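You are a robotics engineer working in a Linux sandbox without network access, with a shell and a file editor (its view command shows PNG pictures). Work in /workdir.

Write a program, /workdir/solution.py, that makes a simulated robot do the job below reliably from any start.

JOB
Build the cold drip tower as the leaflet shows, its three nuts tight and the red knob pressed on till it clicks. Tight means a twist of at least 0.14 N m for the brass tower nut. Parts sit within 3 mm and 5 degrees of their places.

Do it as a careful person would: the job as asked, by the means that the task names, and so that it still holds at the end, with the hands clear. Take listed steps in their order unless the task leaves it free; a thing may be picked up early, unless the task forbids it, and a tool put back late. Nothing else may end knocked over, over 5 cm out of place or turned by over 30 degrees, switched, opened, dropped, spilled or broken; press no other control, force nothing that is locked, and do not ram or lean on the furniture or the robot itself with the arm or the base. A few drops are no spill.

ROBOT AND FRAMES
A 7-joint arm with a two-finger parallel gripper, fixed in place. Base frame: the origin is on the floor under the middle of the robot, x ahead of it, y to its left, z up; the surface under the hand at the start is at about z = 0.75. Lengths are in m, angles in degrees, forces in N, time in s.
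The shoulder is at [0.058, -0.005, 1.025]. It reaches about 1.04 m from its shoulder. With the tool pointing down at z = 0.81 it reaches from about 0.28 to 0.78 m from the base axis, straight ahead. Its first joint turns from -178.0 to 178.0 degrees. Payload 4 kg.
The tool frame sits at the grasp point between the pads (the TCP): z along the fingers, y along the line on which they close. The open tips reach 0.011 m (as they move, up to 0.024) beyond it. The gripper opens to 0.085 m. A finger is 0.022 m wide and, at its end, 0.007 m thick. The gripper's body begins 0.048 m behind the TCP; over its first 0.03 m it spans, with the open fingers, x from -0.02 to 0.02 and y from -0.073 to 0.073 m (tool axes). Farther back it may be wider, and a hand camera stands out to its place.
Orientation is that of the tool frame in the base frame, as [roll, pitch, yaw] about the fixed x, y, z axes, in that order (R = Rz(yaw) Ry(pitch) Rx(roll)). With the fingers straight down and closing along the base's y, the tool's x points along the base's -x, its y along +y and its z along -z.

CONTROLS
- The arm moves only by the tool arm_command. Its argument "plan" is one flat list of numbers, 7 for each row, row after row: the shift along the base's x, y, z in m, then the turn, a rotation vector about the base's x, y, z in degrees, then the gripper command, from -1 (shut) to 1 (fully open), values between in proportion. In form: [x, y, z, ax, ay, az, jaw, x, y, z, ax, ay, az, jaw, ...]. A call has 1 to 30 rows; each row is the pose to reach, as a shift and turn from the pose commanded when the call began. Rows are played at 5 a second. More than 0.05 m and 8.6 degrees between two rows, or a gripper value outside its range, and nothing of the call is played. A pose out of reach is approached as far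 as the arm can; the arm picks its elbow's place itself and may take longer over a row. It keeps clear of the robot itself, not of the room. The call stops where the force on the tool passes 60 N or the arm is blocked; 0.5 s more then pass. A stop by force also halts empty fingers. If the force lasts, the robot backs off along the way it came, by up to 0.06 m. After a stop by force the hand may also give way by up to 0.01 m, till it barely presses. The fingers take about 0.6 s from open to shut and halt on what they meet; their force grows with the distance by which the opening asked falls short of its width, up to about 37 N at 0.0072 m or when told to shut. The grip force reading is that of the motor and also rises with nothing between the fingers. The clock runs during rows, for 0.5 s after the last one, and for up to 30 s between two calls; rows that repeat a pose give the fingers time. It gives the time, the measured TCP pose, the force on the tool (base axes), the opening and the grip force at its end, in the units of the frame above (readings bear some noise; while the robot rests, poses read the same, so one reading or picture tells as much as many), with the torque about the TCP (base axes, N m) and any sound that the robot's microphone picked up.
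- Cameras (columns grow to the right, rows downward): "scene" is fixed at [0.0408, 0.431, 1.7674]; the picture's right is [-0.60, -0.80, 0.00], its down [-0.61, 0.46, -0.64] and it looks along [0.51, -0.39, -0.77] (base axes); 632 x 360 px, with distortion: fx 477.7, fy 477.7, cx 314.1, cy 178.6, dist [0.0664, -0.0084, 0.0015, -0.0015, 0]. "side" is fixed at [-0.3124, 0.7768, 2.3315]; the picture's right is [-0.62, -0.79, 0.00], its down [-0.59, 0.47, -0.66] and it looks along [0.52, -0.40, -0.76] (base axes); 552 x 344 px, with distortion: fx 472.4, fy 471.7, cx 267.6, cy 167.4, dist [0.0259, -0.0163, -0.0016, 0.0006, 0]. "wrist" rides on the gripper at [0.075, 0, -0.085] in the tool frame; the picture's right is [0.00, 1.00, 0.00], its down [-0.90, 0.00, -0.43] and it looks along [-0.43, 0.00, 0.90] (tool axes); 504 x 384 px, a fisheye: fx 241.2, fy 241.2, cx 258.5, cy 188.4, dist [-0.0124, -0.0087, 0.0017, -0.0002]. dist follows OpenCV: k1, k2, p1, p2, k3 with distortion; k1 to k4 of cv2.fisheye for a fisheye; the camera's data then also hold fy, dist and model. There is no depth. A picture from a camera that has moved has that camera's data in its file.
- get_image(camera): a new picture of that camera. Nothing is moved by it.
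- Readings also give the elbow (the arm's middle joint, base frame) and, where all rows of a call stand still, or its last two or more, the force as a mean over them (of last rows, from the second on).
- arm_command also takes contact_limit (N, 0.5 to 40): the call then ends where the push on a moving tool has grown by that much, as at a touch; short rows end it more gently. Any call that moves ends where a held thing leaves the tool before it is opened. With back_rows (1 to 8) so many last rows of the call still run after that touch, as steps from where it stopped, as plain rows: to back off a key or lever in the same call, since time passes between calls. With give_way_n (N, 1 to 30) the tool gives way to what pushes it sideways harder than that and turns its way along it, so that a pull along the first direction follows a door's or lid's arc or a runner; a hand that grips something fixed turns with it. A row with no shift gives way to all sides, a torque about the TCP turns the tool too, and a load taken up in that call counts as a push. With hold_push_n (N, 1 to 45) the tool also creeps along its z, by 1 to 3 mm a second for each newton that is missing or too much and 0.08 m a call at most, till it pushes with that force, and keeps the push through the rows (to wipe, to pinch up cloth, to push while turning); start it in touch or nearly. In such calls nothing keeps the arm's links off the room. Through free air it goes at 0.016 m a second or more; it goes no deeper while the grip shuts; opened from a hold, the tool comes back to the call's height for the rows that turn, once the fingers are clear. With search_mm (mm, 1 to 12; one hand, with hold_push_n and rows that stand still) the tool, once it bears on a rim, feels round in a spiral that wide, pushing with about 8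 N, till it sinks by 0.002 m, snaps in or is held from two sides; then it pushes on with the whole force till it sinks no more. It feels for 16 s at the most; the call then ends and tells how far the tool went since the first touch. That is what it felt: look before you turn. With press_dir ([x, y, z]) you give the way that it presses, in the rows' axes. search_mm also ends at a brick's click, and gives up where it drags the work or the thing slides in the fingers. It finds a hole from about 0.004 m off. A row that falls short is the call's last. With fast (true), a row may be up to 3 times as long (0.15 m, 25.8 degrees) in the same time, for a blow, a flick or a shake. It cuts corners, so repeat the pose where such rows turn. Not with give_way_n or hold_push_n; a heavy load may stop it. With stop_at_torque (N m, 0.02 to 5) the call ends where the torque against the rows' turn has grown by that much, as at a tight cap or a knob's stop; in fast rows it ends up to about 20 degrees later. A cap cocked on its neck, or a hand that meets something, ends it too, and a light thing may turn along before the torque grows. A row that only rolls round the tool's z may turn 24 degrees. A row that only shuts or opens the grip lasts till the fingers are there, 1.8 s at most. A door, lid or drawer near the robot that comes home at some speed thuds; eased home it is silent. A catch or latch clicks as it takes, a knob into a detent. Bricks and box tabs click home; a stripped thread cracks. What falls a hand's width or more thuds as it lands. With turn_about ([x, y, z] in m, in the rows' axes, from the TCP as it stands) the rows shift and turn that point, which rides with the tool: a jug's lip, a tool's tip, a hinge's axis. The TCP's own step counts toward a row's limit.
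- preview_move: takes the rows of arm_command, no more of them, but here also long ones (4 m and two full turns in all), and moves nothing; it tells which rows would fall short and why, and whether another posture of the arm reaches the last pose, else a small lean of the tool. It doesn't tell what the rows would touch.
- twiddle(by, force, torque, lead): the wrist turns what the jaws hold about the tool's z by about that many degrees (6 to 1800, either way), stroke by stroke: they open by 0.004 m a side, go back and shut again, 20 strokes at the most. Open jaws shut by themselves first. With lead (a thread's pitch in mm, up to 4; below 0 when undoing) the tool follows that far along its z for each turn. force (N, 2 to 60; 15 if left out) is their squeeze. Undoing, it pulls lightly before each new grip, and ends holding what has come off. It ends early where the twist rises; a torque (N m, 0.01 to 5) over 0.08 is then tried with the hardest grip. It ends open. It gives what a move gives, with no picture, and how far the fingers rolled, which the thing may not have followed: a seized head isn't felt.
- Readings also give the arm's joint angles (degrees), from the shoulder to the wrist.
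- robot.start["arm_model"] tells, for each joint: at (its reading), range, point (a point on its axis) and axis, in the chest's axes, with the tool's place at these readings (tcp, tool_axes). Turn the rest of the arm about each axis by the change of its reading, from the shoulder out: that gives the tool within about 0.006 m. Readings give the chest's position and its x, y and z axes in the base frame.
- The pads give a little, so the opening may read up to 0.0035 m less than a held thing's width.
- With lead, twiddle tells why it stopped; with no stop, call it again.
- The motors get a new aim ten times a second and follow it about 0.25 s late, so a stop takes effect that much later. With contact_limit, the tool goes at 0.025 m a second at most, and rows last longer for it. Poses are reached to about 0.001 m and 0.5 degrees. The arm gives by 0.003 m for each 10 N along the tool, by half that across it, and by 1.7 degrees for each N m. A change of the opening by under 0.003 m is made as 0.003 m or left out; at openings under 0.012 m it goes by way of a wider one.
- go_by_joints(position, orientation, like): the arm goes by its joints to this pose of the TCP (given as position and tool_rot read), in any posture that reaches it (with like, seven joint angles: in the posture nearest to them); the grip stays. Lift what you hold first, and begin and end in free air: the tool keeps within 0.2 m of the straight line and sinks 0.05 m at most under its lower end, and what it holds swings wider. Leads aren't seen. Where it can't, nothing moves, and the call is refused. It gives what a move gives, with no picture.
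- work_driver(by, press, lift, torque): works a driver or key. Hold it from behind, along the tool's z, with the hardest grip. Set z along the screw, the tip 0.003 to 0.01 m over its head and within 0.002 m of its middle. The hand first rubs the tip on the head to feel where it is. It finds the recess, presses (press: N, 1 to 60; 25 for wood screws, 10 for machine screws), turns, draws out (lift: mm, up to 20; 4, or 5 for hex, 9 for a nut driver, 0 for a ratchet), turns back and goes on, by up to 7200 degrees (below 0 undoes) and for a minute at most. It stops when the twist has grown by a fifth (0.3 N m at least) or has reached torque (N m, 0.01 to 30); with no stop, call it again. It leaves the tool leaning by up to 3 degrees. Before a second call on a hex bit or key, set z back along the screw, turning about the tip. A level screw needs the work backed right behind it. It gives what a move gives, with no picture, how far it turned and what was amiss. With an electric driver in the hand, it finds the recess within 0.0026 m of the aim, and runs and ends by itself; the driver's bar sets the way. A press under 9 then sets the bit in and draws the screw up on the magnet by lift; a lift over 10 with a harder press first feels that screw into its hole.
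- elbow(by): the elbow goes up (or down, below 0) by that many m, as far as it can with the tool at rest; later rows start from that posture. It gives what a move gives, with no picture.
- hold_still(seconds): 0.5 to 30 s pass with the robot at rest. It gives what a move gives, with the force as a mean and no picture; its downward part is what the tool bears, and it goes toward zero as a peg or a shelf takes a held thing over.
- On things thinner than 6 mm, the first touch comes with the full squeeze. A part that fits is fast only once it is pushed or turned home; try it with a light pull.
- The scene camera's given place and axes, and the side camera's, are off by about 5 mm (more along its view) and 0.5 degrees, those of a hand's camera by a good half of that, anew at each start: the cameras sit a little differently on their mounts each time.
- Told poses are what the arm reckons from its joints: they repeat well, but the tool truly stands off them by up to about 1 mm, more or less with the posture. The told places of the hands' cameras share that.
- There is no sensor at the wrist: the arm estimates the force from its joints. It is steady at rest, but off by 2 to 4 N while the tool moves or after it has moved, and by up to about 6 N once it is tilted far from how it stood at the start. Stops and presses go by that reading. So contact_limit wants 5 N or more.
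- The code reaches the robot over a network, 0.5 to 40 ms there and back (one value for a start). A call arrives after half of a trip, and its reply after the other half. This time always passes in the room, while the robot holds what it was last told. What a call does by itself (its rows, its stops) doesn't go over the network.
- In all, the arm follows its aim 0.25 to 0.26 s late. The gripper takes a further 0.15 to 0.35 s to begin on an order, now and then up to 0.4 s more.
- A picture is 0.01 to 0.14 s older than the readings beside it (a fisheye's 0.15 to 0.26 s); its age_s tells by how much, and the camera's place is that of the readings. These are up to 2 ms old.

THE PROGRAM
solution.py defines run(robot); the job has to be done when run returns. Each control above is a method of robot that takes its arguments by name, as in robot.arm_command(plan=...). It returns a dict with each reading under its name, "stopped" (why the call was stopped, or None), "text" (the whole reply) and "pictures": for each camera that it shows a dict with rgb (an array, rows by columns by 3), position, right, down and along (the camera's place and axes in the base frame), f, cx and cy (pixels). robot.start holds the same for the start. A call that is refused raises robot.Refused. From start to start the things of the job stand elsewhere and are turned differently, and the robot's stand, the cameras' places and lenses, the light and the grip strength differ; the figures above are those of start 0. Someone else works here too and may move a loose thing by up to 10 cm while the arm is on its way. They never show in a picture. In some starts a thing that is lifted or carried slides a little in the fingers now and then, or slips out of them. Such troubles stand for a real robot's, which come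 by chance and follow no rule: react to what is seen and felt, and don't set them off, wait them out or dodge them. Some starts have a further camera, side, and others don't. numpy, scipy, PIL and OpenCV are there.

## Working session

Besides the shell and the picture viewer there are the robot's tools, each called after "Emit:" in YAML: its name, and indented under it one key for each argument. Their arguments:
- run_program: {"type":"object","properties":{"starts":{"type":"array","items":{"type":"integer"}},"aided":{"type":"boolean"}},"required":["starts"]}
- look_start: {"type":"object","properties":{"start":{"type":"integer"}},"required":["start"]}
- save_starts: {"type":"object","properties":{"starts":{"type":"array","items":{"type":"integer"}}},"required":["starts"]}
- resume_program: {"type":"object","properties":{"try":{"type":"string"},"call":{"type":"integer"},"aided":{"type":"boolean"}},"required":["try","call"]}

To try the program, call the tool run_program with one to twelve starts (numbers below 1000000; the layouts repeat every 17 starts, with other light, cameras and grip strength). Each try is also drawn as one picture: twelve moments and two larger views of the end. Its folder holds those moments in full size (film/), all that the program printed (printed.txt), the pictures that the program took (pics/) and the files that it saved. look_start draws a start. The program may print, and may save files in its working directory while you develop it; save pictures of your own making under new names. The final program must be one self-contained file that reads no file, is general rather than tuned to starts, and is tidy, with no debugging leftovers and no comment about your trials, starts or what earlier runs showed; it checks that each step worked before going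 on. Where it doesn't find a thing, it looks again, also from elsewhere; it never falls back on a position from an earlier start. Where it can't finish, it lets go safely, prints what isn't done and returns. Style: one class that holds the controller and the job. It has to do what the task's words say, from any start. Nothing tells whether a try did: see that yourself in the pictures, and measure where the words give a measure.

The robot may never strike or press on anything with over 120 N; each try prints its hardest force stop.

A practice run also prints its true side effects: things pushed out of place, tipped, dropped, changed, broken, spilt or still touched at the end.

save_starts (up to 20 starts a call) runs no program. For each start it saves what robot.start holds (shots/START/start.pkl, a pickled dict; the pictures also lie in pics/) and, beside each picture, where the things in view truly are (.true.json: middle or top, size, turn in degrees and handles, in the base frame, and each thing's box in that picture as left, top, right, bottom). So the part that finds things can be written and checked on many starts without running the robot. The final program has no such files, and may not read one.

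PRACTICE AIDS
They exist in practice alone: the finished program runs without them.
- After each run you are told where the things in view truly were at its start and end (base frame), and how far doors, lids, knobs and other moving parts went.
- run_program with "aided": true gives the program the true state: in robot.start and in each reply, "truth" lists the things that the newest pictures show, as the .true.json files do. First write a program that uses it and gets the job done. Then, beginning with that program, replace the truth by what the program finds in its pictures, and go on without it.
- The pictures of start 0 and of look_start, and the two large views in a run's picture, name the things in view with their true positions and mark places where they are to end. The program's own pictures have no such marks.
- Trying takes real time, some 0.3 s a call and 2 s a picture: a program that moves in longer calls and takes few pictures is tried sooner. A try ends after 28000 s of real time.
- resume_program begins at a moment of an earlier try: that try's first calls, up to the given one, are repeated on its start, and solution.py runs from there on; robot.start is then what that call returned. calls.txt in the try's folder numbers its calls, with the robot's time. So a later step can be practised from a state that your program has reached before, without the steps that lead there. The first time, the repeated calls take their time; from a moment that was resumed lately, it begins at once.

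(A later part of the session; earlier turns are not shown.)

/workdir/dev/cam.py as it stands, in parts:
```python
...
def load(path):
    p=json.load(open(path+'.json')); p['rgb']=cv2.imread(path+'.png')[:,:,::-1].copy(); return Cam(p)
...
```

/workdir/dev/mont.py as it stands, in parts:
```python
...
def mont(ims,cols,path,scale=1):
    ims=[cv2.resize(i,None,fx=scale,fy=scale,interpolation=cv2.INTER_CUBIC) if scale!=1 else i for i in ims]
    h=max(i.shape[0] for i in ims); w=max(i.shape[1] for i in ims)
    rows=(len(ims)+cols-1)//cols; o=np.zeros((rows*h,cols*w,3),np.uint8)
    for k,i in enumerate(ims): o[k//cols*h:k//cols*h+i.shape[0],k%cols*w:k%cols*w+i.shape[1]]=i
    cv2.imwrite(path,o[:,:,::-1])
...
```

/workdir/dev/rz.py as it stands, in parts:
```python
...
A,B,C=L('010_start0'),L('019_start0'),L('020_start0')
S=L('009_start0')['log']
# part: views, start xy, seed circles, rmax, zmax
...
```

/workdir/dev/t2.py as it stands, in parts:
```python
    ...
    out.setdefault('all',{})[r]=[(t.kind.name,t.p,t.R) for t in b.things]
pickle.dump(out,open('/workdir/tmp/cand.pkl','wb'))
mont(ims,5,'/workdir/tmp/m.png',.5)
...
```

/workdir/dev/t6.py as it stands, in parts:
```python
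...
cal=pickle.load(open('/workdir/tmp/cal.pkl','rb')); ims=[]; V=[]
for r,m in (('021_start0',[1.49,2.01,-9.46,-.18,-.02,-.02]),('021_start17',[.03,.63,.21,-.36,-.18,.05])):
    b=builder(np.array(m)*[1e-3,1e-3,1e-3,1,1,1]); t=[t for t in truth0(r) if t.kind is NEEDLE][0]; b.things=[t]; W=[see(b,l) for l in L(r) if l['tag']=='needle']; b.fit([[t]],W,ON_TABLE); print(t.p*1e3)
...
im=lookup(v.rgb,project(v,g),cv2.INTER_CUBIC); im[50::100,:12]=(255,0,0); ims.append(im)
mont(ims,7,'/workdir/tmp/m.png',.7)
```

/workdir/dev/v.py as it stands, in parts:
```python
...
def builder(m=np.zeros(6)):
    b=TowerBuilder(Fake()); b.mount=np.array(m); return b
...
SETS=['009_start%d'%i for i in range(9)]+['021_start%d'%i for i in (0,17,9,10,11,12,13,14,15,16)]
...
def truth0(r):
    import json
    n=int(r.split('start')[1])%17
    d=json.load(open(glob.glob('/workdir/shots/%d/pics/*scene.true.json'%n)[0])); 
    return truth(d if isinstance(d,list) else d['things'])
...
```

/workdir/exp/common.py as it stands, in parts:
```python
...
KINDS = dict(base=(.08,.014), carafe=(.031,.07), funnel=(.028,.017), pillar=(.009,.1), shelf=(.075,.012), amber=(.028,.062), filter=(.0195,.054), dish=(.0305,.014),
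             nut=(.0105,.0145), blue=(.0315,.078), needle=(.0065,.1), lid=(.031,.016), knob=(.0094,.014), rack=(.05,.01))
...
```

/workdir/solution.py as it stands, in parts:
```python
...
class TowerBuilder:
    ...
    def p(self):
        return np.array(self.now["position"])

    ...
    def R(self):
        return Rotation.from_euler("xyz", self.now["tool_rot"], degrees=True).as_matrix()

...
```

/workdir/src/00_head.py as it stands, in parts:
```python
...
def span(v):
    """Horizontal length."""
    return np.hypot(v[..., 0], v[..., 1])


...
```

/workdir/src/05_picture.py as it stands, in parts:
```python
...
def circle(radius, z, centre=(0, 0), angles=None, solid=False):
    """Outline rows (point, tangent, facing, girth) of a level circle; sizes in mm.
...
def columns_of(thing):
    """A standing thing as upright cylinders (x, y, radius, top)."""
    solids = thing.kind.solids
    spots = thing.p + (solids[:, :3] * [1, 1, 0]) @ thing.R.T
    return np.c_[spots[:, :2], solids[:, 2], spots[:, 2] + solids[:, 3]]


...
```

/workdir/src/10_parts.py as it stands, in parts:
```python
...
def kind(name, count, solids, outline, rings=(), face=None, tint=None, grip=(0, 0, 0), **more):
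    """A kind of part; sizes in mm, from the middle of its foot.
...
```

```bash
cd /workdir && cat runs/019_start0/printed.txt | cut -c1-200 | head -170; cat runs/020_start0/printed.txt | cut -c1-200 | head -60; ls runs/020_start0
```

```text
pillar lean 58 gaps 6.3 6.0 [ 53.  33.   1. 138. -65. -53.   9.] [ 21.  52.  -0.  40.  58.  97. -97.]
   grip t25 [488.8 183.7 854.1] F [-0.4, -1.0, -1.1] w17.1 g 36.9  
    pillar held [0.498, 0.183, 0.861] [0.811, 0.911] tilt 0 yaw -85.0
    pillar over [0.718, -0.028, 1.064] [1.014, 1.114] tilt 0 yaw -154.0
   enter t36 [ 715.1  -20.5 1089.6] F [1.9, -1.9, 0.1] w17.1 g 36.1  
   near t39 [714.9 -19.4 871.9] F [1.7, -1.0, 0.4] w17.1 g 37.1  
   touch t41 [714.8 -19.9 860.1] F [0.0, -0.8, 1.2] w17.1 g 37.0  
   rest t42 [714.9 -19.9 860.1] F [0.0, -0.8, 2.3] w17.1 g 36.6  
    foot [717.1 -28.8 766.3]
    pillar down [0.718, -0.029, 0.816] [0.766, 0.866] tilt 0 yaw -151.0
   off t45 [ 714.6  -20.5 1028.9] F [0.8, -1.0, -1.9] w27.0 g 0.1  
    pillar done [0.718, -0.029, 0.816] [0.766, 0.866] tilt 0 yaw -151.0
pillar lean 58 gaps 16.4 6.0 [  2.  33.  -2. 140.  52. -52.  -6.] [-37.   6. -29. 118.  23.  -1. -19.]
      posture off [ 32.   3.  41.   1.   6. -17. -10.] goal [  0.  24.  -4. 137.  60. -45. -19.] [-0.003  0.099 -0.01 ] [-0.001  0.     0.   ]
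   grip t65 [488.6 225.3 854. ] F [-2.2, -0.6, -1.2] w17.5 g 36.7  
    pillar held [0.494, 0.233, 0.86] [0.81, 0.91] tilt 0 yaw -86.0
    pillar over [0.623, -0.082, 1.064] [1.014, 1.114] tilt 0 yaw -144.0
   enter t82 [ 614.2  -81.8 1088.9] F [-2.6, 0.0, -2.0] w17.5 g 36.6  
   near t84 [614.8 -81.8 872. ] F [0.0, 0.7, 0.2] w17.5 g 36.9  
   touch t86 [614.8 -81.5 859.7] F [-2.3, 0.8, 3.9] w17.5 g 37.0  
   rest t87 [614.8 -81.5 859.7] F [-2.2, 1.0, 3.8] w17.5 g 37.1  
    foot [623.9 -82.8 765.9]
    pillar down [0.624, -0.082, 0.816] [0.766, 0.866] tilt 1 yaw -146.0
   off t91 [ 614.9  -80.9 1027.5] F [-2.2, 0.0, 0.2] w27.4 g 0.0  
    pillar done [0.625, -0.082, 0.816] [0.766, 0.866] tilt 0 yaw -146.0
pillar lean 58 gaps 25.4 6.0 [ 51.  32.   1. 140. -37. -51.   5.] [ 37.   4.  35. 120. -28.  -1.  25.]
      posture off [ 15.   1.  21.   0.   9.   7. -12.] goal [ 51.  32.   1. 140. -37. -51.   5.] [-0.048  0.039 -0.005] [ 0.001 -0.001  0.001]
   grip t109 [481.4 279.8 854.7] F [-2.0, -1.5, -0.6] w16.3 g 37.1  
    pillar held [0.49, 0.283, 0.86] [0.81, 0.91] tilt 1 yaw -98.0
    pillar over [0.623, 0.025, 1.064] [1.013, 1.114] tilt 2 yaw -113.0
   enter t121 [ 614.7   24.7 1089.7] F [-0.3, 0.7, 1.7] w16.3 g 37.0  
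   near t124 [616.4  24.5 872.6] F [2.5, -0.5, 1.4] w16.3 g 36.7  
   touch t126 [616.3  24.5 865.8] F [3.2, -1.4, 0.3] w16.3 g 37.0 stopped in row 5: the force on the tool chang 
   rest t127 [616.3  24.5 865.9] F [4.7, -1.9, -0.2] w16.3 g 36.9  
    foot [626.   25.  772.1]
    pillar down [0.624, 0.025, 0.822] [0.772, 0.872] tilt 0 yaw -112.0
   off t131 [ 614.2   24.4 1035.7] F [-1.0, -0.8, -0.6] w26.2 g 0.1  
    pillar done [0.624, 0.026, 0.816] [0.766, 0.866] tilt 0 yaw -113.0
shelf lean 10 gaps 3.6 4.5 [ 9. 54.  0. 64. -3. 52. 15.] [-9. 42.  1. 46. -9. 87. 62.]
   grip t149 [719.7 122.2 779.7] F [1.3, 0.1, -0.8] w21.7 g 36.5  
    shelf held [0.71, 0.171, 0.796] [0.79, 0.803] tilt 0 yaw -1.0
    shelf over [0.649, -0.014, 1.019] [1.011, 1.027] tilt 1 yaw 29.0
   enter t160 [ 679.6  -52.  1025.8] F [1.9, 0.4, 2.2] w21.7 g 37.0  
   near t162 [679.1 -52.2 907.4] F [3.1, -2.1, -0.3] w21.3 g 36.9  
   touch t164 [678.3 -52.4 897.5] F [3.5, -0.2, -1.0] w21.3 g 37.1 stopped in row 9: the force on the tool chang 
   rest t165 [678.4 -52.4 897.6] F [2.2, -1.6, -0.6] w21.3 g 37.1  
    foot [654.4 -29.7 868.1]
    shelf down [0.647, -0.015, 0.873] [0.866, 0.879] tilt 1 yaw 30.0
   off t168 [ 677.6  -51.7 1067.5] F [-1.7, -0.3, -1.8] w31.2 g 0.1  
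    shelf done [0.647, -0.015, 0.872] [0.866, 0.878] tilt 0 yaw 30.0
amber lean 0 gaps 38.0 11.5 [-34.  41.  -0.  84.   0.  55.  -2.] [-3. 43.  0. 38. -0. 99.  3.]
      posture off [ 21.   4.  36.   1. -29.   5.  23.] goal [-34.  41.  -0.  84.   0.  55.  -2.] [ 0.063  0.084 -0.02 ] [-0.     0.001 -0.   ]
   grip t185 [ 502.2 -301.2  809.2] F [0.3, 0.2, 0.4] w54.7 g 36.7  
    amber held [0.501, -0.3, 0.82] [0.789, 0.852] tilt 0 yaw -12.0
    amber over [0.654, -0.028, 1.042] [1.01, 1.074] tilt 1 yaw 25.0
   near t195 [655.9 -29.2 937.1] F [1.0, 0.9, 0.8] w54.7 g 35.6  
   touch t197 [655.7 -29.2 937. ] F [1.0, 0.6, -0.7] w54.7 g 36.0 stopped in row 4: the force on the tool chang 
   rest t198 [655.8 -29.2 937. ] F [1.1, 0.6, -0.8] w54.7 g 36.4  
    foot [656.4 -29.2 878.7]
    amber down [0.656, -0.028, 0.904] [0.873, 0.936] tilt 1 yaw 25.0
   off t201 [ 655.6  -28.7 1066.1] F [-0.9, -0.2, -2.0] w65.0 g 0.1  
    amber done [0.654, -0.028, 0.895] [0.864, 0.926] tilt 0 yaw 26.0
filter lean 0 gaps 43.0 14.5 [-54.  41.  -0.  83.   0.  56.   1.] [ -3.  43.   0.  36.  -0. 101.   3.]
   grip t213 [ 378.9 -431.3  818. ] F [-0.6, -0.2, -0.9] w11.8 g 36.9  
    filter held [0.379, -0.43, 0.817] [0.79, 0.845] tilt 1 yaw -137.0
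    filter over [0.655, -0.028, 1.043] [1.015, 1.07] tilt 1 yaw -83.0
   near t225 [654.7 -29.7 955.4] F [-0.7, 0.4, 0.3] w11.8 g 36.7  
   touch t227 [655.  -29.  935.9] F [-0.5, 0.6, 1.6] w11.8 g 36.7  
   rest t228 [655.  -29.  935.9] F [-0.5, 0.5, 1.8] w11.8 g 36.5  
    foot [655.2 -29.1 867.8]
    filter down [0.654, -0.029, 0.895] [0.868, 0.922] tilt 1 yaw -83.0
   off t231 [ 655.2  -28.7 1045.4] F [0.2, -0.5, -2.2] w21.3 g 0.1  
    filter done [0.655, -0.029, 0.895] [0.868, 0.922] tilt 0 yaw -83.0
dish lean 0 gaps 4.0 2.0 [-21.  37.  -0. 101.   0.  41.  -1.] [-3. 42.  0. 46. -0. 92. -3.]
   grip t246 [ 492.3 -165.7  773.8] F [-0.1, -0.2, 2.1] w60.0 g 37.1  
    dish held [0.493, -0.165, 0.797] [0.79, 0.804] tilt 0 yaw -172.0
    dish over [0.654, -0.028, 1.022] [1.015, 1.029] tilt 0 yaw -156.0
   near t255 [655.6 -28.9 961.4] F [-0.3, -1.9, -1.4] w60.0 g 36.1  
   touch t258 [656.6 -29.2 949.6] F [-0.3, -2.8, 0.8] w60.0 g 36.5 stopped in row 9: the force on the tool chang 
   rest t259 [655.6 -28.5 949.4] F [0.4, -2.5, -0.7] w60.0 g 36.8  
    foot [655.5 -28.4 926.1]
    dish down [0.656, -0.028, 0.932] [0.925, 0.94] tilt 0 yaw -156.0
   off t261 [ 655.5  -28.7 1040.1] F [0.7, 0.8, -1.1] w69.9 g 0.1  
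    dish done [0.655, -0.028, 0.93] [0.923, 0.937] tilt 0 yaw -156.0
pillar lean 25 gaps 12.2 6.0 [ 21.  23.   1. 112.  -4.  20.   5.] [-3. 30.  0. 60. -2. 65.  4.]
   grip t275 [545.6 183.2 858.3] F [-1.6, -0.8, -0.1] w16.7 g 36.7  
    pillar held [0.551, 0.186, 0.861] [0.811, 0.911] tilt 0 yaw -94.0
    pillar over [0.717, -0.027, 1.067] [1.017, 1.117] tilt 0 yaw -113.0
   enter t284 [ 712.3  -29.5 1094.1] F [0.5, -1.9, -0.9] w16.7 g 37.3  
   near t286 [712.6 -29.2 987.3] F [0.1, 0.7, -2.0] w16.3 g 37.3  
   touch t289 [712.5 -29.4 966.4] F [-0.7, 0.3, -1.0] w16.3 g 36.6  
   rest t290 [712.5 -29.4 966.8] F [-0.7, 0.3, -1.0] w16.3 g 36.9  
    foot [717.  -28.8 868.8]
    pillar down [0.717, -0.028, 0.937] [0.887, 0.987] tilt 0 yaw -113.0
   off t292 [ 711.9  -28.8 1037. ] F [1.0, -2.9, -3.8] w27.0 g 0.1  
    pillar done [0.717, -0.028, 0.928] [0.878, 0.978] tilt 0 yaw -113.0
pillar lean 25 gaps 14.6 6.0 [ 26.  25.   1. 109.  -5.  21.   8.] [-9. 17.  1. 79. -2. 59.  4.]
   grip t305 [541.2 232.7 857.8] F [-1.2, -1.5, -0.1] w16.7 g 37.3  
    pillar held [0.546, 0.236, 0.86] [0.81, 0.91] tilt 0 yaw -84.0
    pillar over [0.626, -0.083, 1.064] [1.014, 1.114] tilt 0 yaw -118.0
   enter t318 [ 618.8  -82.4 1100.7] F [-0.9, -0.1, -2.6] w16.7 g 37.4 stopped in row 9: the force on the tool chang 
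    chest axes: [[1.0, 0.0, 0.0], [0.0, 1.0, 0.0], [0.0, 0.0, 1.0]]
   searched t330 [ 617.   -83.1 1020.7] F [-1.8, 0.2, 0.5] w16.7 g 36.7  
    searched [0.624, -0.083, 0.973] [0.923, 1.023] tilt 1 yaw -118.0
   near t330 [618.7 -82.9 987.9] F [-1.9, -2.4, 1.3] w16.7 g 37.0  
   touch t333 [618.4 -82.4 975.3] F [-5.1, -0.9, 1.4] w16.7 g 36.1 stopped in row 9: the force on the tool chang 
   rest t334 [618.4 -82.4 975.3] F [-5.1, -0.9, 1.3] w16.7 g 36.7  
    foot [624.8 -82.1 877.4]
    pillar down [0.625, -0.082, 0.928] [0.878, 0.978] tilt 0 yaw -118.0
   off t337 [ 619.4  -82.2 1044.7] F [-0.9, 0.3, -2.8] w27.0 g 0.0  
    pillar done [0.625, -0.082, 0.928] [0.878, 0.978] tilt 0 yaw -118.0
pillar lean 25 gaps 81.8 6.0 [ 30.  27.  -1. 105.   5.  23.  -7.] [ 3. 16. -0. 80.  2. 58. -4.]
   grip t350 [539.1 282.5 858.5] F [-0.1, -0.1, -1.7] w16.7 g 37.1  
    pillar held [0.543, 0.285, 0.86] [0.81, 0.911] tilt 0 yaw -86.0
    pillar over [0.624, 0.026, 1.064] [1.014, 1.114] tilt 0 yaw -113.0
   enter t361 [ 619.2   24.4 1093.1] F [-0.4, 0.1, -0.8] w16.7 g 36.8  
   near t363 [619.7  25.1 988.1] F [-0.5, -0.3, 1.2] w16.7 g 36.3  
   touch t366 [620.1  24.9 976.3] F [-2.1, -1.6, 0.6] w16.7 g 36.7 stopped in row 11: the force on the tool chan 
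   rest t367 [620.3  24.9 976.3] F [-1.9, -1.5, 0.4] w16.7 g 36.7  
    foot [624.8  24.4 878.3]
    pillar down [0.624, 0.025, 0.928] [0.878, 0.978] tilt 0 yaw -113.0
   off t369 [ 619.5   24.8 1046. ] F [0.1, -1.3, -2.0] w27.0 g 0.1  
    pillar done [0.624, 0.025, 0.928] [0.878, 0.978] tilt 0 yaw -113.0
shelf lean 30 gaps 4.3 13.8 [23. 72. -0. 34.  3. 44. -6.] [  3.  20.  -1.  90.   9.  41. -17.]
   grip t382 [850.5 328.8 780.7] F [-2.1, 0.6, -0.1] w20.5 g 36.5  
    shelf held [0.88, 0.304, 0.774] [0.766, 0.781] tilt 1 yaw -68.0
    shelf over [0.668, -0.031, 1.024] [1.016, 1.031] tilt 1 yaw -95.0
   enter t393 [ 650.7    5.4 1034.2] F [-0.8, -0.5, 1.2] w20.5 g 36.6 stopped in row 10: the force on the tool chan 
    stopped in row 5: it sank and bears again, or is held from two sides; the commanded pose is now the measured one
   searched t398 [ 648.1    4.4 1026.3] F [-0.7, -0.5, -1.8] w20.5 g 36.9 stopped in row 5: it sank and bears again, or 
    searched [0.667, -0.031, 1.007] [0.989, 1.026] tilt 8 yaw -94.0
   near t398 [ 648.9    5.7 1026. ] F [-7.6, 0.2, 5.7] w20.5 g 36.8  
   touch t400 [ 648.9    5.6 1026.1] F [-3.4, -0.1, 0.1] w20.5 g 36.9 stopped in row 4: the force on the tool chang 
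   rest t401 [ 649.4    6.  1026.6] F [-5.0, 1.3, 0.5] w20.5 g 36.8  
    foot [655.3 -29.5 998.8]
    shelf down [0.668, -0.03, 1.007] [0.989, 1.026] tilt 8 yaw -94.0
   off t403 [ 650.8    5.2 1086.1] F [0.5, -0.7, -0.5] w30.0 g 0.1  
    shelf done [0.667, -0.03, 1.007] [0.988, 1.026] tilt 8 yaw -94.0
nut lean 0 gaps 3.5 -3.5 [  8.  32.  -0. 112.   0.  36.  -2.] [  2.  37.   0.  55.  -0.  88. -62.]
   grip t416 [462.9  57.5 778.2] F [0.9, -1.9, -0.1] w20.5 g 36.9  
   nut touch t427 [ 624.1   23.9 1036.8] F [0.9, -0.9, -0.8] w20.5 g 37.1 stopped in row 11: the force on the tool chan 
[0.624  0.0239 1.0084]
   twiddle t461 [ 624.9   23.9 1037.6] F [-0.4, -0.3, 1.2] w0.0 g 29.3 the grip shut on nothing 
TW ['strokes: 3', 'stopped: the grip shut on nothing'] [0.13, 0.0, 0.05]
nut lean 0 gaps 3.5 -3.4 [-22.  46.  -0.  82.   0.  53.  -2.] [-8. 37.  0. 54. -0. 89. 51.]
   grip t477 [ 572.7 -202.5  779.3] F [2.5, -1.3, -1.8] w20.5 g 36.7  
   nut touch t488 [ 624.2  -81.3 1039.2] F [0.6, 0.9, 0.3] w20.1 g 36.3 stopped in row 10: the force on the tool chan 
[ 0.6243 -0.0813  1.0108]
   twiddle t512 [ 626.6  -80.6 1033.9] F [0.2, -1.3, 0.2] w0.0 g 30.1 the grip shut on nothing 
TW ['strokes: 2', 'stopped: the grip shut on nothing'] [0.18, 0.2, 0.12]
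nut lean 0 gaps 3.5 -1000.0 [-29.  74.   0.  17.  -0.  88.  -1.] [ -3.  62.   0.   5.  -0. 114.   3.]
   grip t526 [ 688.7 -348.7  778.2] F [-0.3, -1.6, -0.4] w22.0 g 36.6  
   nut touch t541 [ 717.1  -29.5 1023.9] F [-2.0, 0.4, -2.4] w22.0 g 37.0  
[ 0.717  -0.0294  0.9955]
   twiddle t603 [ 717.4  -29.7 1021.5] F [-1.2, 0.0, -1.4] w33.4 g 0.1  
TW ['fingers rolled: 880.0', 'strokes: 6'] [0.08, -0.09, 0.13]
   twiddle t673 [ 716.8  -29.3 1019.7] F [0.2, 0.7, -1.6] w32.3 g 0.0  
TW ['fingers rolled: 900.0', 'strokes: 6'] [-0.11, 0.04, 0.13]
   twiddle t721 [ 716.6  -29.2 1018.7] F [0.1, 0.4, -1.1] w31.5 g 0.1 the twist at the wrist rose to the torque ask 
TW ['strokes: 5', 'stopped: the twist at the wrist rose to the torque asked for'] [-0.03, 0.11, 0.24]
blue lean 25 gaps 49.6 14.8 [-37.  65.   0.  37.  -1.  53.   3.] [-4. 21.  0. 78. -2. 56.  5.]
   grip t736 [ 721.5 -483.2  819.8] F [0.7, 0.4, -1.0] w63.8 g 36.5  
    blue held [0.724, -0.484, 0.829] [0.79, 0.868] tilt 0 yaw 110.0
    blue over [0.657, -0.028, 1.055] [1.015, 1.095] tilt 1 yaw 149.0
   near t746 [ 651.7  -29.3 1058.9] F [-1.2, 0.4, -2.5] w63.5 g 35.1  
   touch t748 [ 652.3  -30.2 1056.5] F [-1.7, 0.0, -1.1] w63.5 g 35.3 stopped in row 5: the force on the tool chang 
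   rest t749 [ 652.3  -29.3 1056.8] F [-1.3, -2.2, -1.2] w63.5 g 35.4  
    foot [655.  -29.7 986.8]
    blue down [0.656, -0.029, 1.026] [0.986, 1.066] tilt 1 yaw 149.0
   off t751 [ 651.6  -28.8 1106.9] F [0.7, -0.3, -2.5] w73.7 g 0.0  
blue lean 25 gaps 49.6 49.6 [-37.  65.   0.  37.  -1.  53.   3.] [-36.  40.  -0.  90.  -0.  24.   1.]
   grip t14 [ 720.2 -483.2  819.4] F [1.1, -0.1, 0.1] w63.8 g 36.7  
    blue held [0.724, -0.484, 0.829] [0.79, 0.868] tilt 0 yaw 110.0
    blue over [0.581, -0.38, 0.83] [0.791, 0.869] tilt 1 yaw 108.0
   near t20 [ 577.7 -378.9  831.9] F [-0.1, 1.6, -1.1] w63.8 g 36.4  
   touch t22 [ 578.3 -378.5  819.6] F [-0.5, -0.1, 0.7] w63.8 g 36.3  
   rest t23 [ 578.3 -378.5  819.6] F [-0.4, -0.2, 0.7] w63.8 g 36.5  
    foot [ 580.6 -380.2  749.6]
    blue down [0.582, -0.38, 0.789] [0.75, 0.828] tilt 0 yaw 108.0
   off t26 [ 577.6 -378.   869.3] F [0.6, -1.1, -0.6] w74.1 g 0.0  
    blue done [0.582, -0.38, 0.789] [0.75, 0.828] tilt 0 yaw 108.0
      posture off [-14.   5. -43.  -0.  35.  -2. -16.] goal [-45.  51.   0.  48. -21.  82.  94.] [-0.056 -0.066 -0.027] [-0.     0.001  0.   ]
needle lean 0 gaps 21.2 79.0 [16. 31.  0. 89.  0. 60. -0.] [-36.  52.   0.  42.  -0.  86.   0.]
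   grip t55 [527.1 136.1 871.3] F [-1.0, 0.6, -2.8] w6.8 g 36.4  
    needle held [0.527, 0.137, 0.862] [0.812, 0.912] tilt 0 yaw -86.0
    needle over [0.584, -0.379, 0.888] [0.838, 0.938] tilt 0 yaw -138.0
   near t66 [ 583.5 -380.1  875.3] F [2.0, -1.2, -1.1] w6.8 g 36.5  
   touch t68 [ 583.5 -380.1  863.7] F [-0.6, -0.9, -0.3] w6.8 g 36.4 stopped in row 9: the force on the tool chang 
   rest t70 [ 583.5 -380.1  863.7] F [-0.5, -0.9, -0.4] w6.8 g 36.2  
    foot [ 583.5 -380.1  754.6]
    needle down [0.584, -0.38, 0.804] [0.754, 0.854] tilt 0 yaw -138.0
   off t72 [ 583.4 -380.   903.9] F [-2.3, -0.3, -1.4] w20.9 g 0.1  
    needle done [0.583, -0.379, 0.804] [0.754, 0.854] tilt 0 yaw -138.0
      posture off [-12.   4. -35.  -1.  29.  -1. -14.] goal [-45.  51.   0.  48. -20.  82.  94.] [-0.045 -0.055 -0.021] [-0.    -0.     0.001]
lid lean 0 gaps 10.5 3.4 [-21.  60.  -0.  49.   0.  71.  -3.] [-36.  54.   0.  49.  -0.  77.   0.]
   grip t100 [ 677.3 -240.8  779.3] F [-0.4, 0.0, 0.4] w63.8 g 36.8  
   enter t109 [ 581.4 -379.7  873.1] F [0.4, -1.1, -0.8] w63.8 g 36.5  
   near t110 [ 581.8 -380.2  860.9] F [-0.2, 0.1, -0.5] w63.8 g 36.9  
   touch t112 [ 582.1 -380.5  851.4] F [-0.2, -0.6, 0.5] w63.8 g 37.2 stopped in row 8: the force on the tool chang 
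   rest t113 [ 582.1 -380.6  851.4] F [0.0, -0.6, 0.3] w63.8 g 36.6  
    foot [ 582.1 -380.7  822.3]
   off t116 [ 581.8 -380.1  900.7] F [-1.2, -2.1, -1.3] w73.7 g 0.0  
      posture off [-15.   3. -21.  -0. -13.  -1.  21.] goal [-37.  37.  -0. 123.   3. -34.  -1.] [-0.04  -0.057 -0.011] [ 0.001  0.    -0.001]
      posture off [-14.   6. -40.  -1.  35.  -1. -18.] goal [-46.  53.  -0.  54. -21.  74.  97.] [-0.059 -0.068 -0.03 ] [-0.  0. -0.]
knob lean 0 gaps 3.5 18.2 [  1.  39.  -0.  96.   0.  45. -38.] [-36.  54.   0.  49.  -0.  77.   0.]
   grip t147 [546.5  13.9 778.3] F [2.2, -1.2, -0.6] w19.4 g 36.8  
   near t157 [ 582.4 -380.5  893.5] F [0.7, 0.6, 1.3] w19.4 g 37.3  
   touch t160 [ 582.9 -379.9  872.9] F [-1.2, 0.6, 2.2] w19.4 g 36.4  
   rest t161 [ 582.7 -379.7  872.9] F [-1.0, 0.2, 1.9] w19.4 g 36.6  
    foot [ 582.8 -379.8  844.4]
   press t162 [ 582.8 -379.8  872.9] F [-1.2, 0.4, 4.6] w19.4 g 37.2  
["joints allow a turn about the tool's z of"] [ 0.5829 -0.38    0.8444]
   press t163 [ 583.  -380.   872.9] F [-1.7, 0.3, 7.2] w19.4 g 36.8  
["joints allow a turn about the tool's z of"] [ 0.5832 -0.3802  0.8444]
   press t163 [ 583.4 -380.3  872.8] F [-2.4, 0.8, 9.7] w19.4 g 36.8  
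["joints allow a turn about the tool's z of"] [ 0.5836 -0.3805  0.8443]
   press t164 [ 583.5 -380.6  872.7] F [-2.2, 0.6, 12.1] w19.4 g 36.8  
["joints allow a turn about the tool's z of"] [ 0.5838 -0.3808  0.8442]
   press t165 [ 584.  -380.9  872.6] F [-2.6, 0.8, 14.4] w19.4 g 36.9  
["joints allow a turn about the tool's z of"] [ 0.5843 -0.3812  0.8441]
   press t166 [ 584.8 -381.3  872.5] F [-2.3, 0.3, 16.3] w19.4 g 36.6  
["joints allow a turn about the tool's z of"] [ 0.5852 -0.3816  0.844 ]
   press t166 [ 585.1 -381.5  872.4] F [-2.5, -0.4, 18.6] w19.4 g 37.2  
["joints allow a turn about the tool's z of"] [ 0.5856 -0.3819  0.8439]
   press t167 [ 585.2 -381.5  872.3] F [-2.7, -0.1, 19.7] w19.4 g 37.3  
["joints allow a turn about the tool's z of"] [ 0.5857 -0.3819  0.8438]
   off t170 [ 582.  -378.9  893.4] F [0.7, -1.7, -3.3] w30.0 g 0.0  
calls.txt
film
film.png
log.pkl
pics
printed.txt
solution.py
```

```bash
cd /workdir && tail -42 runs/020_start0/calls.txt | cut -c1-220; ls tmp | head -50; cat dev/mont.py; python3 -c "
import pickle
s=pickle.load(open('shots/0/start.pkl','rb'))
print({k:(v if k not in('pictures','text','arm_model') else '..') for k,v in s.items()}); print(s['text'])"
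```

```text
129 142.4 s arm_command
130 142.4 s get_image
131 143.4 s arm_command
132 144.4 s arm_command
133 145.2 s arm_command
134 145.9 s arm_command
135 145.9 s get_image
136 147.2 s arm_command
137 148.2 s arm_command
138 148.2 s get_image
139 150.9 s arm_command
140 154.0 s arm_command
141 154.7 s arm_command
142 155.4 s arm_command
143 156.3 s arm_command
144 156.3 s get_image
145 157.0 s arm_command
146 160.2 s arm_command
147 161.2 s hold_still
148 161.9 s arm_command
149 162.6 s arm_command
150 163.3 s arm_command
151 164.1 s arm_command
152 164.8 s arm_command
153 165.5 s arm_command
154 166.2 s arm_command
155 166.9 s arm_command
156 166.9 s get_image
157 169.0 s arm_command
158 169.9 s arm_command
159 169.9 s get_image
160 170.9 s arm_command
161 172.5 s arm_command
162 173.5 s arm_command
163 173.5 s get_image
164 174.5 s arm_command
165 176.4 s arm_command
166 177.3 s arm_command
167 177.3 s get_image
168 179.4 s arm_command
169 182.9 s arm_command
170 182.9 s get_image
all0.png
all1.png
cal.pkl
cand.pkl
m.png
m2.png
s0_scene.png
s0_side.png
s0_wrist.png
import sys,pickle,cv2,numpy as np
def mont(ims,cols,path,scale=1):
    ims=[cv2.resize(i,None,fx=scale,fy=scale,interpolation=cv2.INTER_CUBIC) if scale!=1 else i for i in ims]
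    h=max(i.shape[0] for i in ims); w=max(i.shape[1] for i in ims)
    rows=(len(ims)+cols-1)//cols; o=np.zeros((rows*h,cols*w,3),np.uint8)
    for k,i in enumerate(ims): o[k//cols*h:k//cols*h+i.shape[0],k%cols*w:k%cols*w+i.shape[1]]=i
    cv2.imwrite(path,o[:,:,::-1])
if __name__=='__main__':
    d=pickle.load(open('runs/009_start%s/log.pkl'%sys.argv[1],'rb'))
    mont([l['pic']['rgb'] for l in d['log']][:12],3,'tmp/m.png')
{'stopped': None, 'text': '..', 'clock': 0.0, 'position': [0.3997, -0.2818, 1.0796], 'tool_rot': [180.0, 0.1, 180.0], 'ft_force': [0.0, 0.0, 0.0], 'moment': [0.0, 0.0, 0.0], 'opening': 0.0851, 'grasp_force': 0.1, 'joint angles': [-23.4, 18.2, 23.6, 79.5, -7.3, 83.7, -133.3], 'elbow': [0.1809, -0.059, 1.4241], 'chest position': [0.0, 0.0001, 1.0248], 'chest axes': [[1.0, 0.0, 0.0], [0.0, 1.0, 0.0], [0.0, 0.0, 1.0]], 'pictures': '..', 'arm_model': '..'}
clock: 0.0
position: [0.3997, -0.2818, 1.0796]
tool_rot: [180.0, 0.1, 180.0]
ft_force: [0.0, 0.0, 0.0]
moment: [0.0, 0.0, 0.0]
opening: 0.0851
grasp_force: 0.1
joint angles: [-23.4, 18.2, 23.6, 79.5, -7.3, 83.7, -133.3]
elbow: [0.1809, -0.059, 1.4241]
chest position: [0.0, 0.0001, 1.0248]
chest axes: [[1.0, 0.0, 0.0], [0.0, 1.0, 0.0], [0.0, 0.0, 1.0]]
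```

```bash
cd /workdir/dev && cat > t8.py <<'EOF'
from v import *
al=pickle.load(open('/workdir/tmp/cand.pkl','rb'))['all']; K={k.name:k for k in KINDS}; b=builder(); ims=[]
for r in SETS:
    if r=='021_start17' or r=='009_start0': continue
    T=[Record(kind=K[n],p=p.copy(),R=R.copy()) for n,p,R in al[r]]; d=span(T[0].p-b.shoulder)
    tt=truth0(r); P=np.array([t.p for t in tt if t.kind is PILLAR]); N=[t.p for t in tt if t.kind is NEEDLE]
    s=''
    if len(P)==6 and N:
        m=P.mean(0); a=np.linalg.svd(P-m)[2]; s='needle %s'%(np.abs(a[:2]@(N[0]-m))*1e3)
    print(r,'%.3f'%d,s,' '.join('%s %.2f'%(t.kind.name[:4],span(t.p-b.shoulder)) for t in T if t.kind not in(PILLAR,BASE) and span(t.p-b.shoulder)>.7))
    if d>.575:
        im=np.full((500,500,3),255,np.uint8); f=lambda p:(int(250-(p[1]-T[0].p[1])*600),int(150-(p[0]-T[0].p[0])*600))
        for t in T:
            for x,y,rad,_ in columns_of(t): cv2.circle(im,f((x,y)),int(rad*600),(0,0,0),1)
            cv2.putText(im,t.kind.name[:2],f(t.p),0,.4,(255,0,0))
        cv2.circle(im,f(b.shoulder),int(.56*600),(0,200,0),1); cv2.putText(im,r+' %.2f'%d,(5,20),0,.6,(0,0,255)); ims.append(im[:400])
mont(ims,4,'/workdir/tmp/m.png',.8)
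EOF
python3 t8.py
```

```text
009_start1 0.573 needle [98.1   0.12] shel 0.81 lid 0.71 filt 0.81
009_start2 0.687 needle [97.91  0.66] shel 0.81 blue 0.76 nut 0.71
009_start3 0.592 needle [97.68  0.42] shel 0.73 shel 0.77 blue 0.83
009_start4 0.595 needle [98.14  1.26] dish 0.72 nut 0.72 knob 0.80
009_start5 0.554 needle [97.76  0.86] shel 0.72 shel 0.70 funn 0.76 blue 0.85 nut 0.74
009_start6 0.555 needle [97.84  0.61] shel 0.77 shel 0.72 ambe 0.87 blue 0.81 filt 0.72 nut 0.71
009_start7 0.674 needle [98.13  0.74] shel 0.72 blue 0.72
009_start8 0.537 needle [98.09  1.01] shel 0.80 lid 0.73 knob 0.77
021_start0 0.596 needle [97.72  0.97] shel 0.86 cara 0.75 blue 0.82 nut 0.72
021_start9 0.566 needle [97.52  0.  ] shel 0.77 cara 0.75 funn 0.73 dish 0.83 blue 0.81 nut 0.71
021_start10 0.608 needle [98.03  0.03] shel 0.82 ambe 0.76 blue 0.79
021_start11 0.419 needle [97.7  0.3] shel 0.73 shel 0.74 lid 0.72 filt 0.86 nut 0.72
021_start12 0.704 needle [97.74  0.04] shel 0.72 blue 0.78
021_start13 0.427 needle [97.66  1.74] shel 0.77 blue 0.77
021_start14 0.583 needle [98.58  0.57] shel 0.83 shel 0.71 nut 0.71 nut 0.71 knob 0.73
021_start15 0.573 needle [97.57  0.02] shel 0.80 dish 0.74 lid 0.71 blue 0.70
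021_start16 0.578 needle [98.03  0.55] shel 0.76 blue 0.70 filt 0.82 nut 0.71
```

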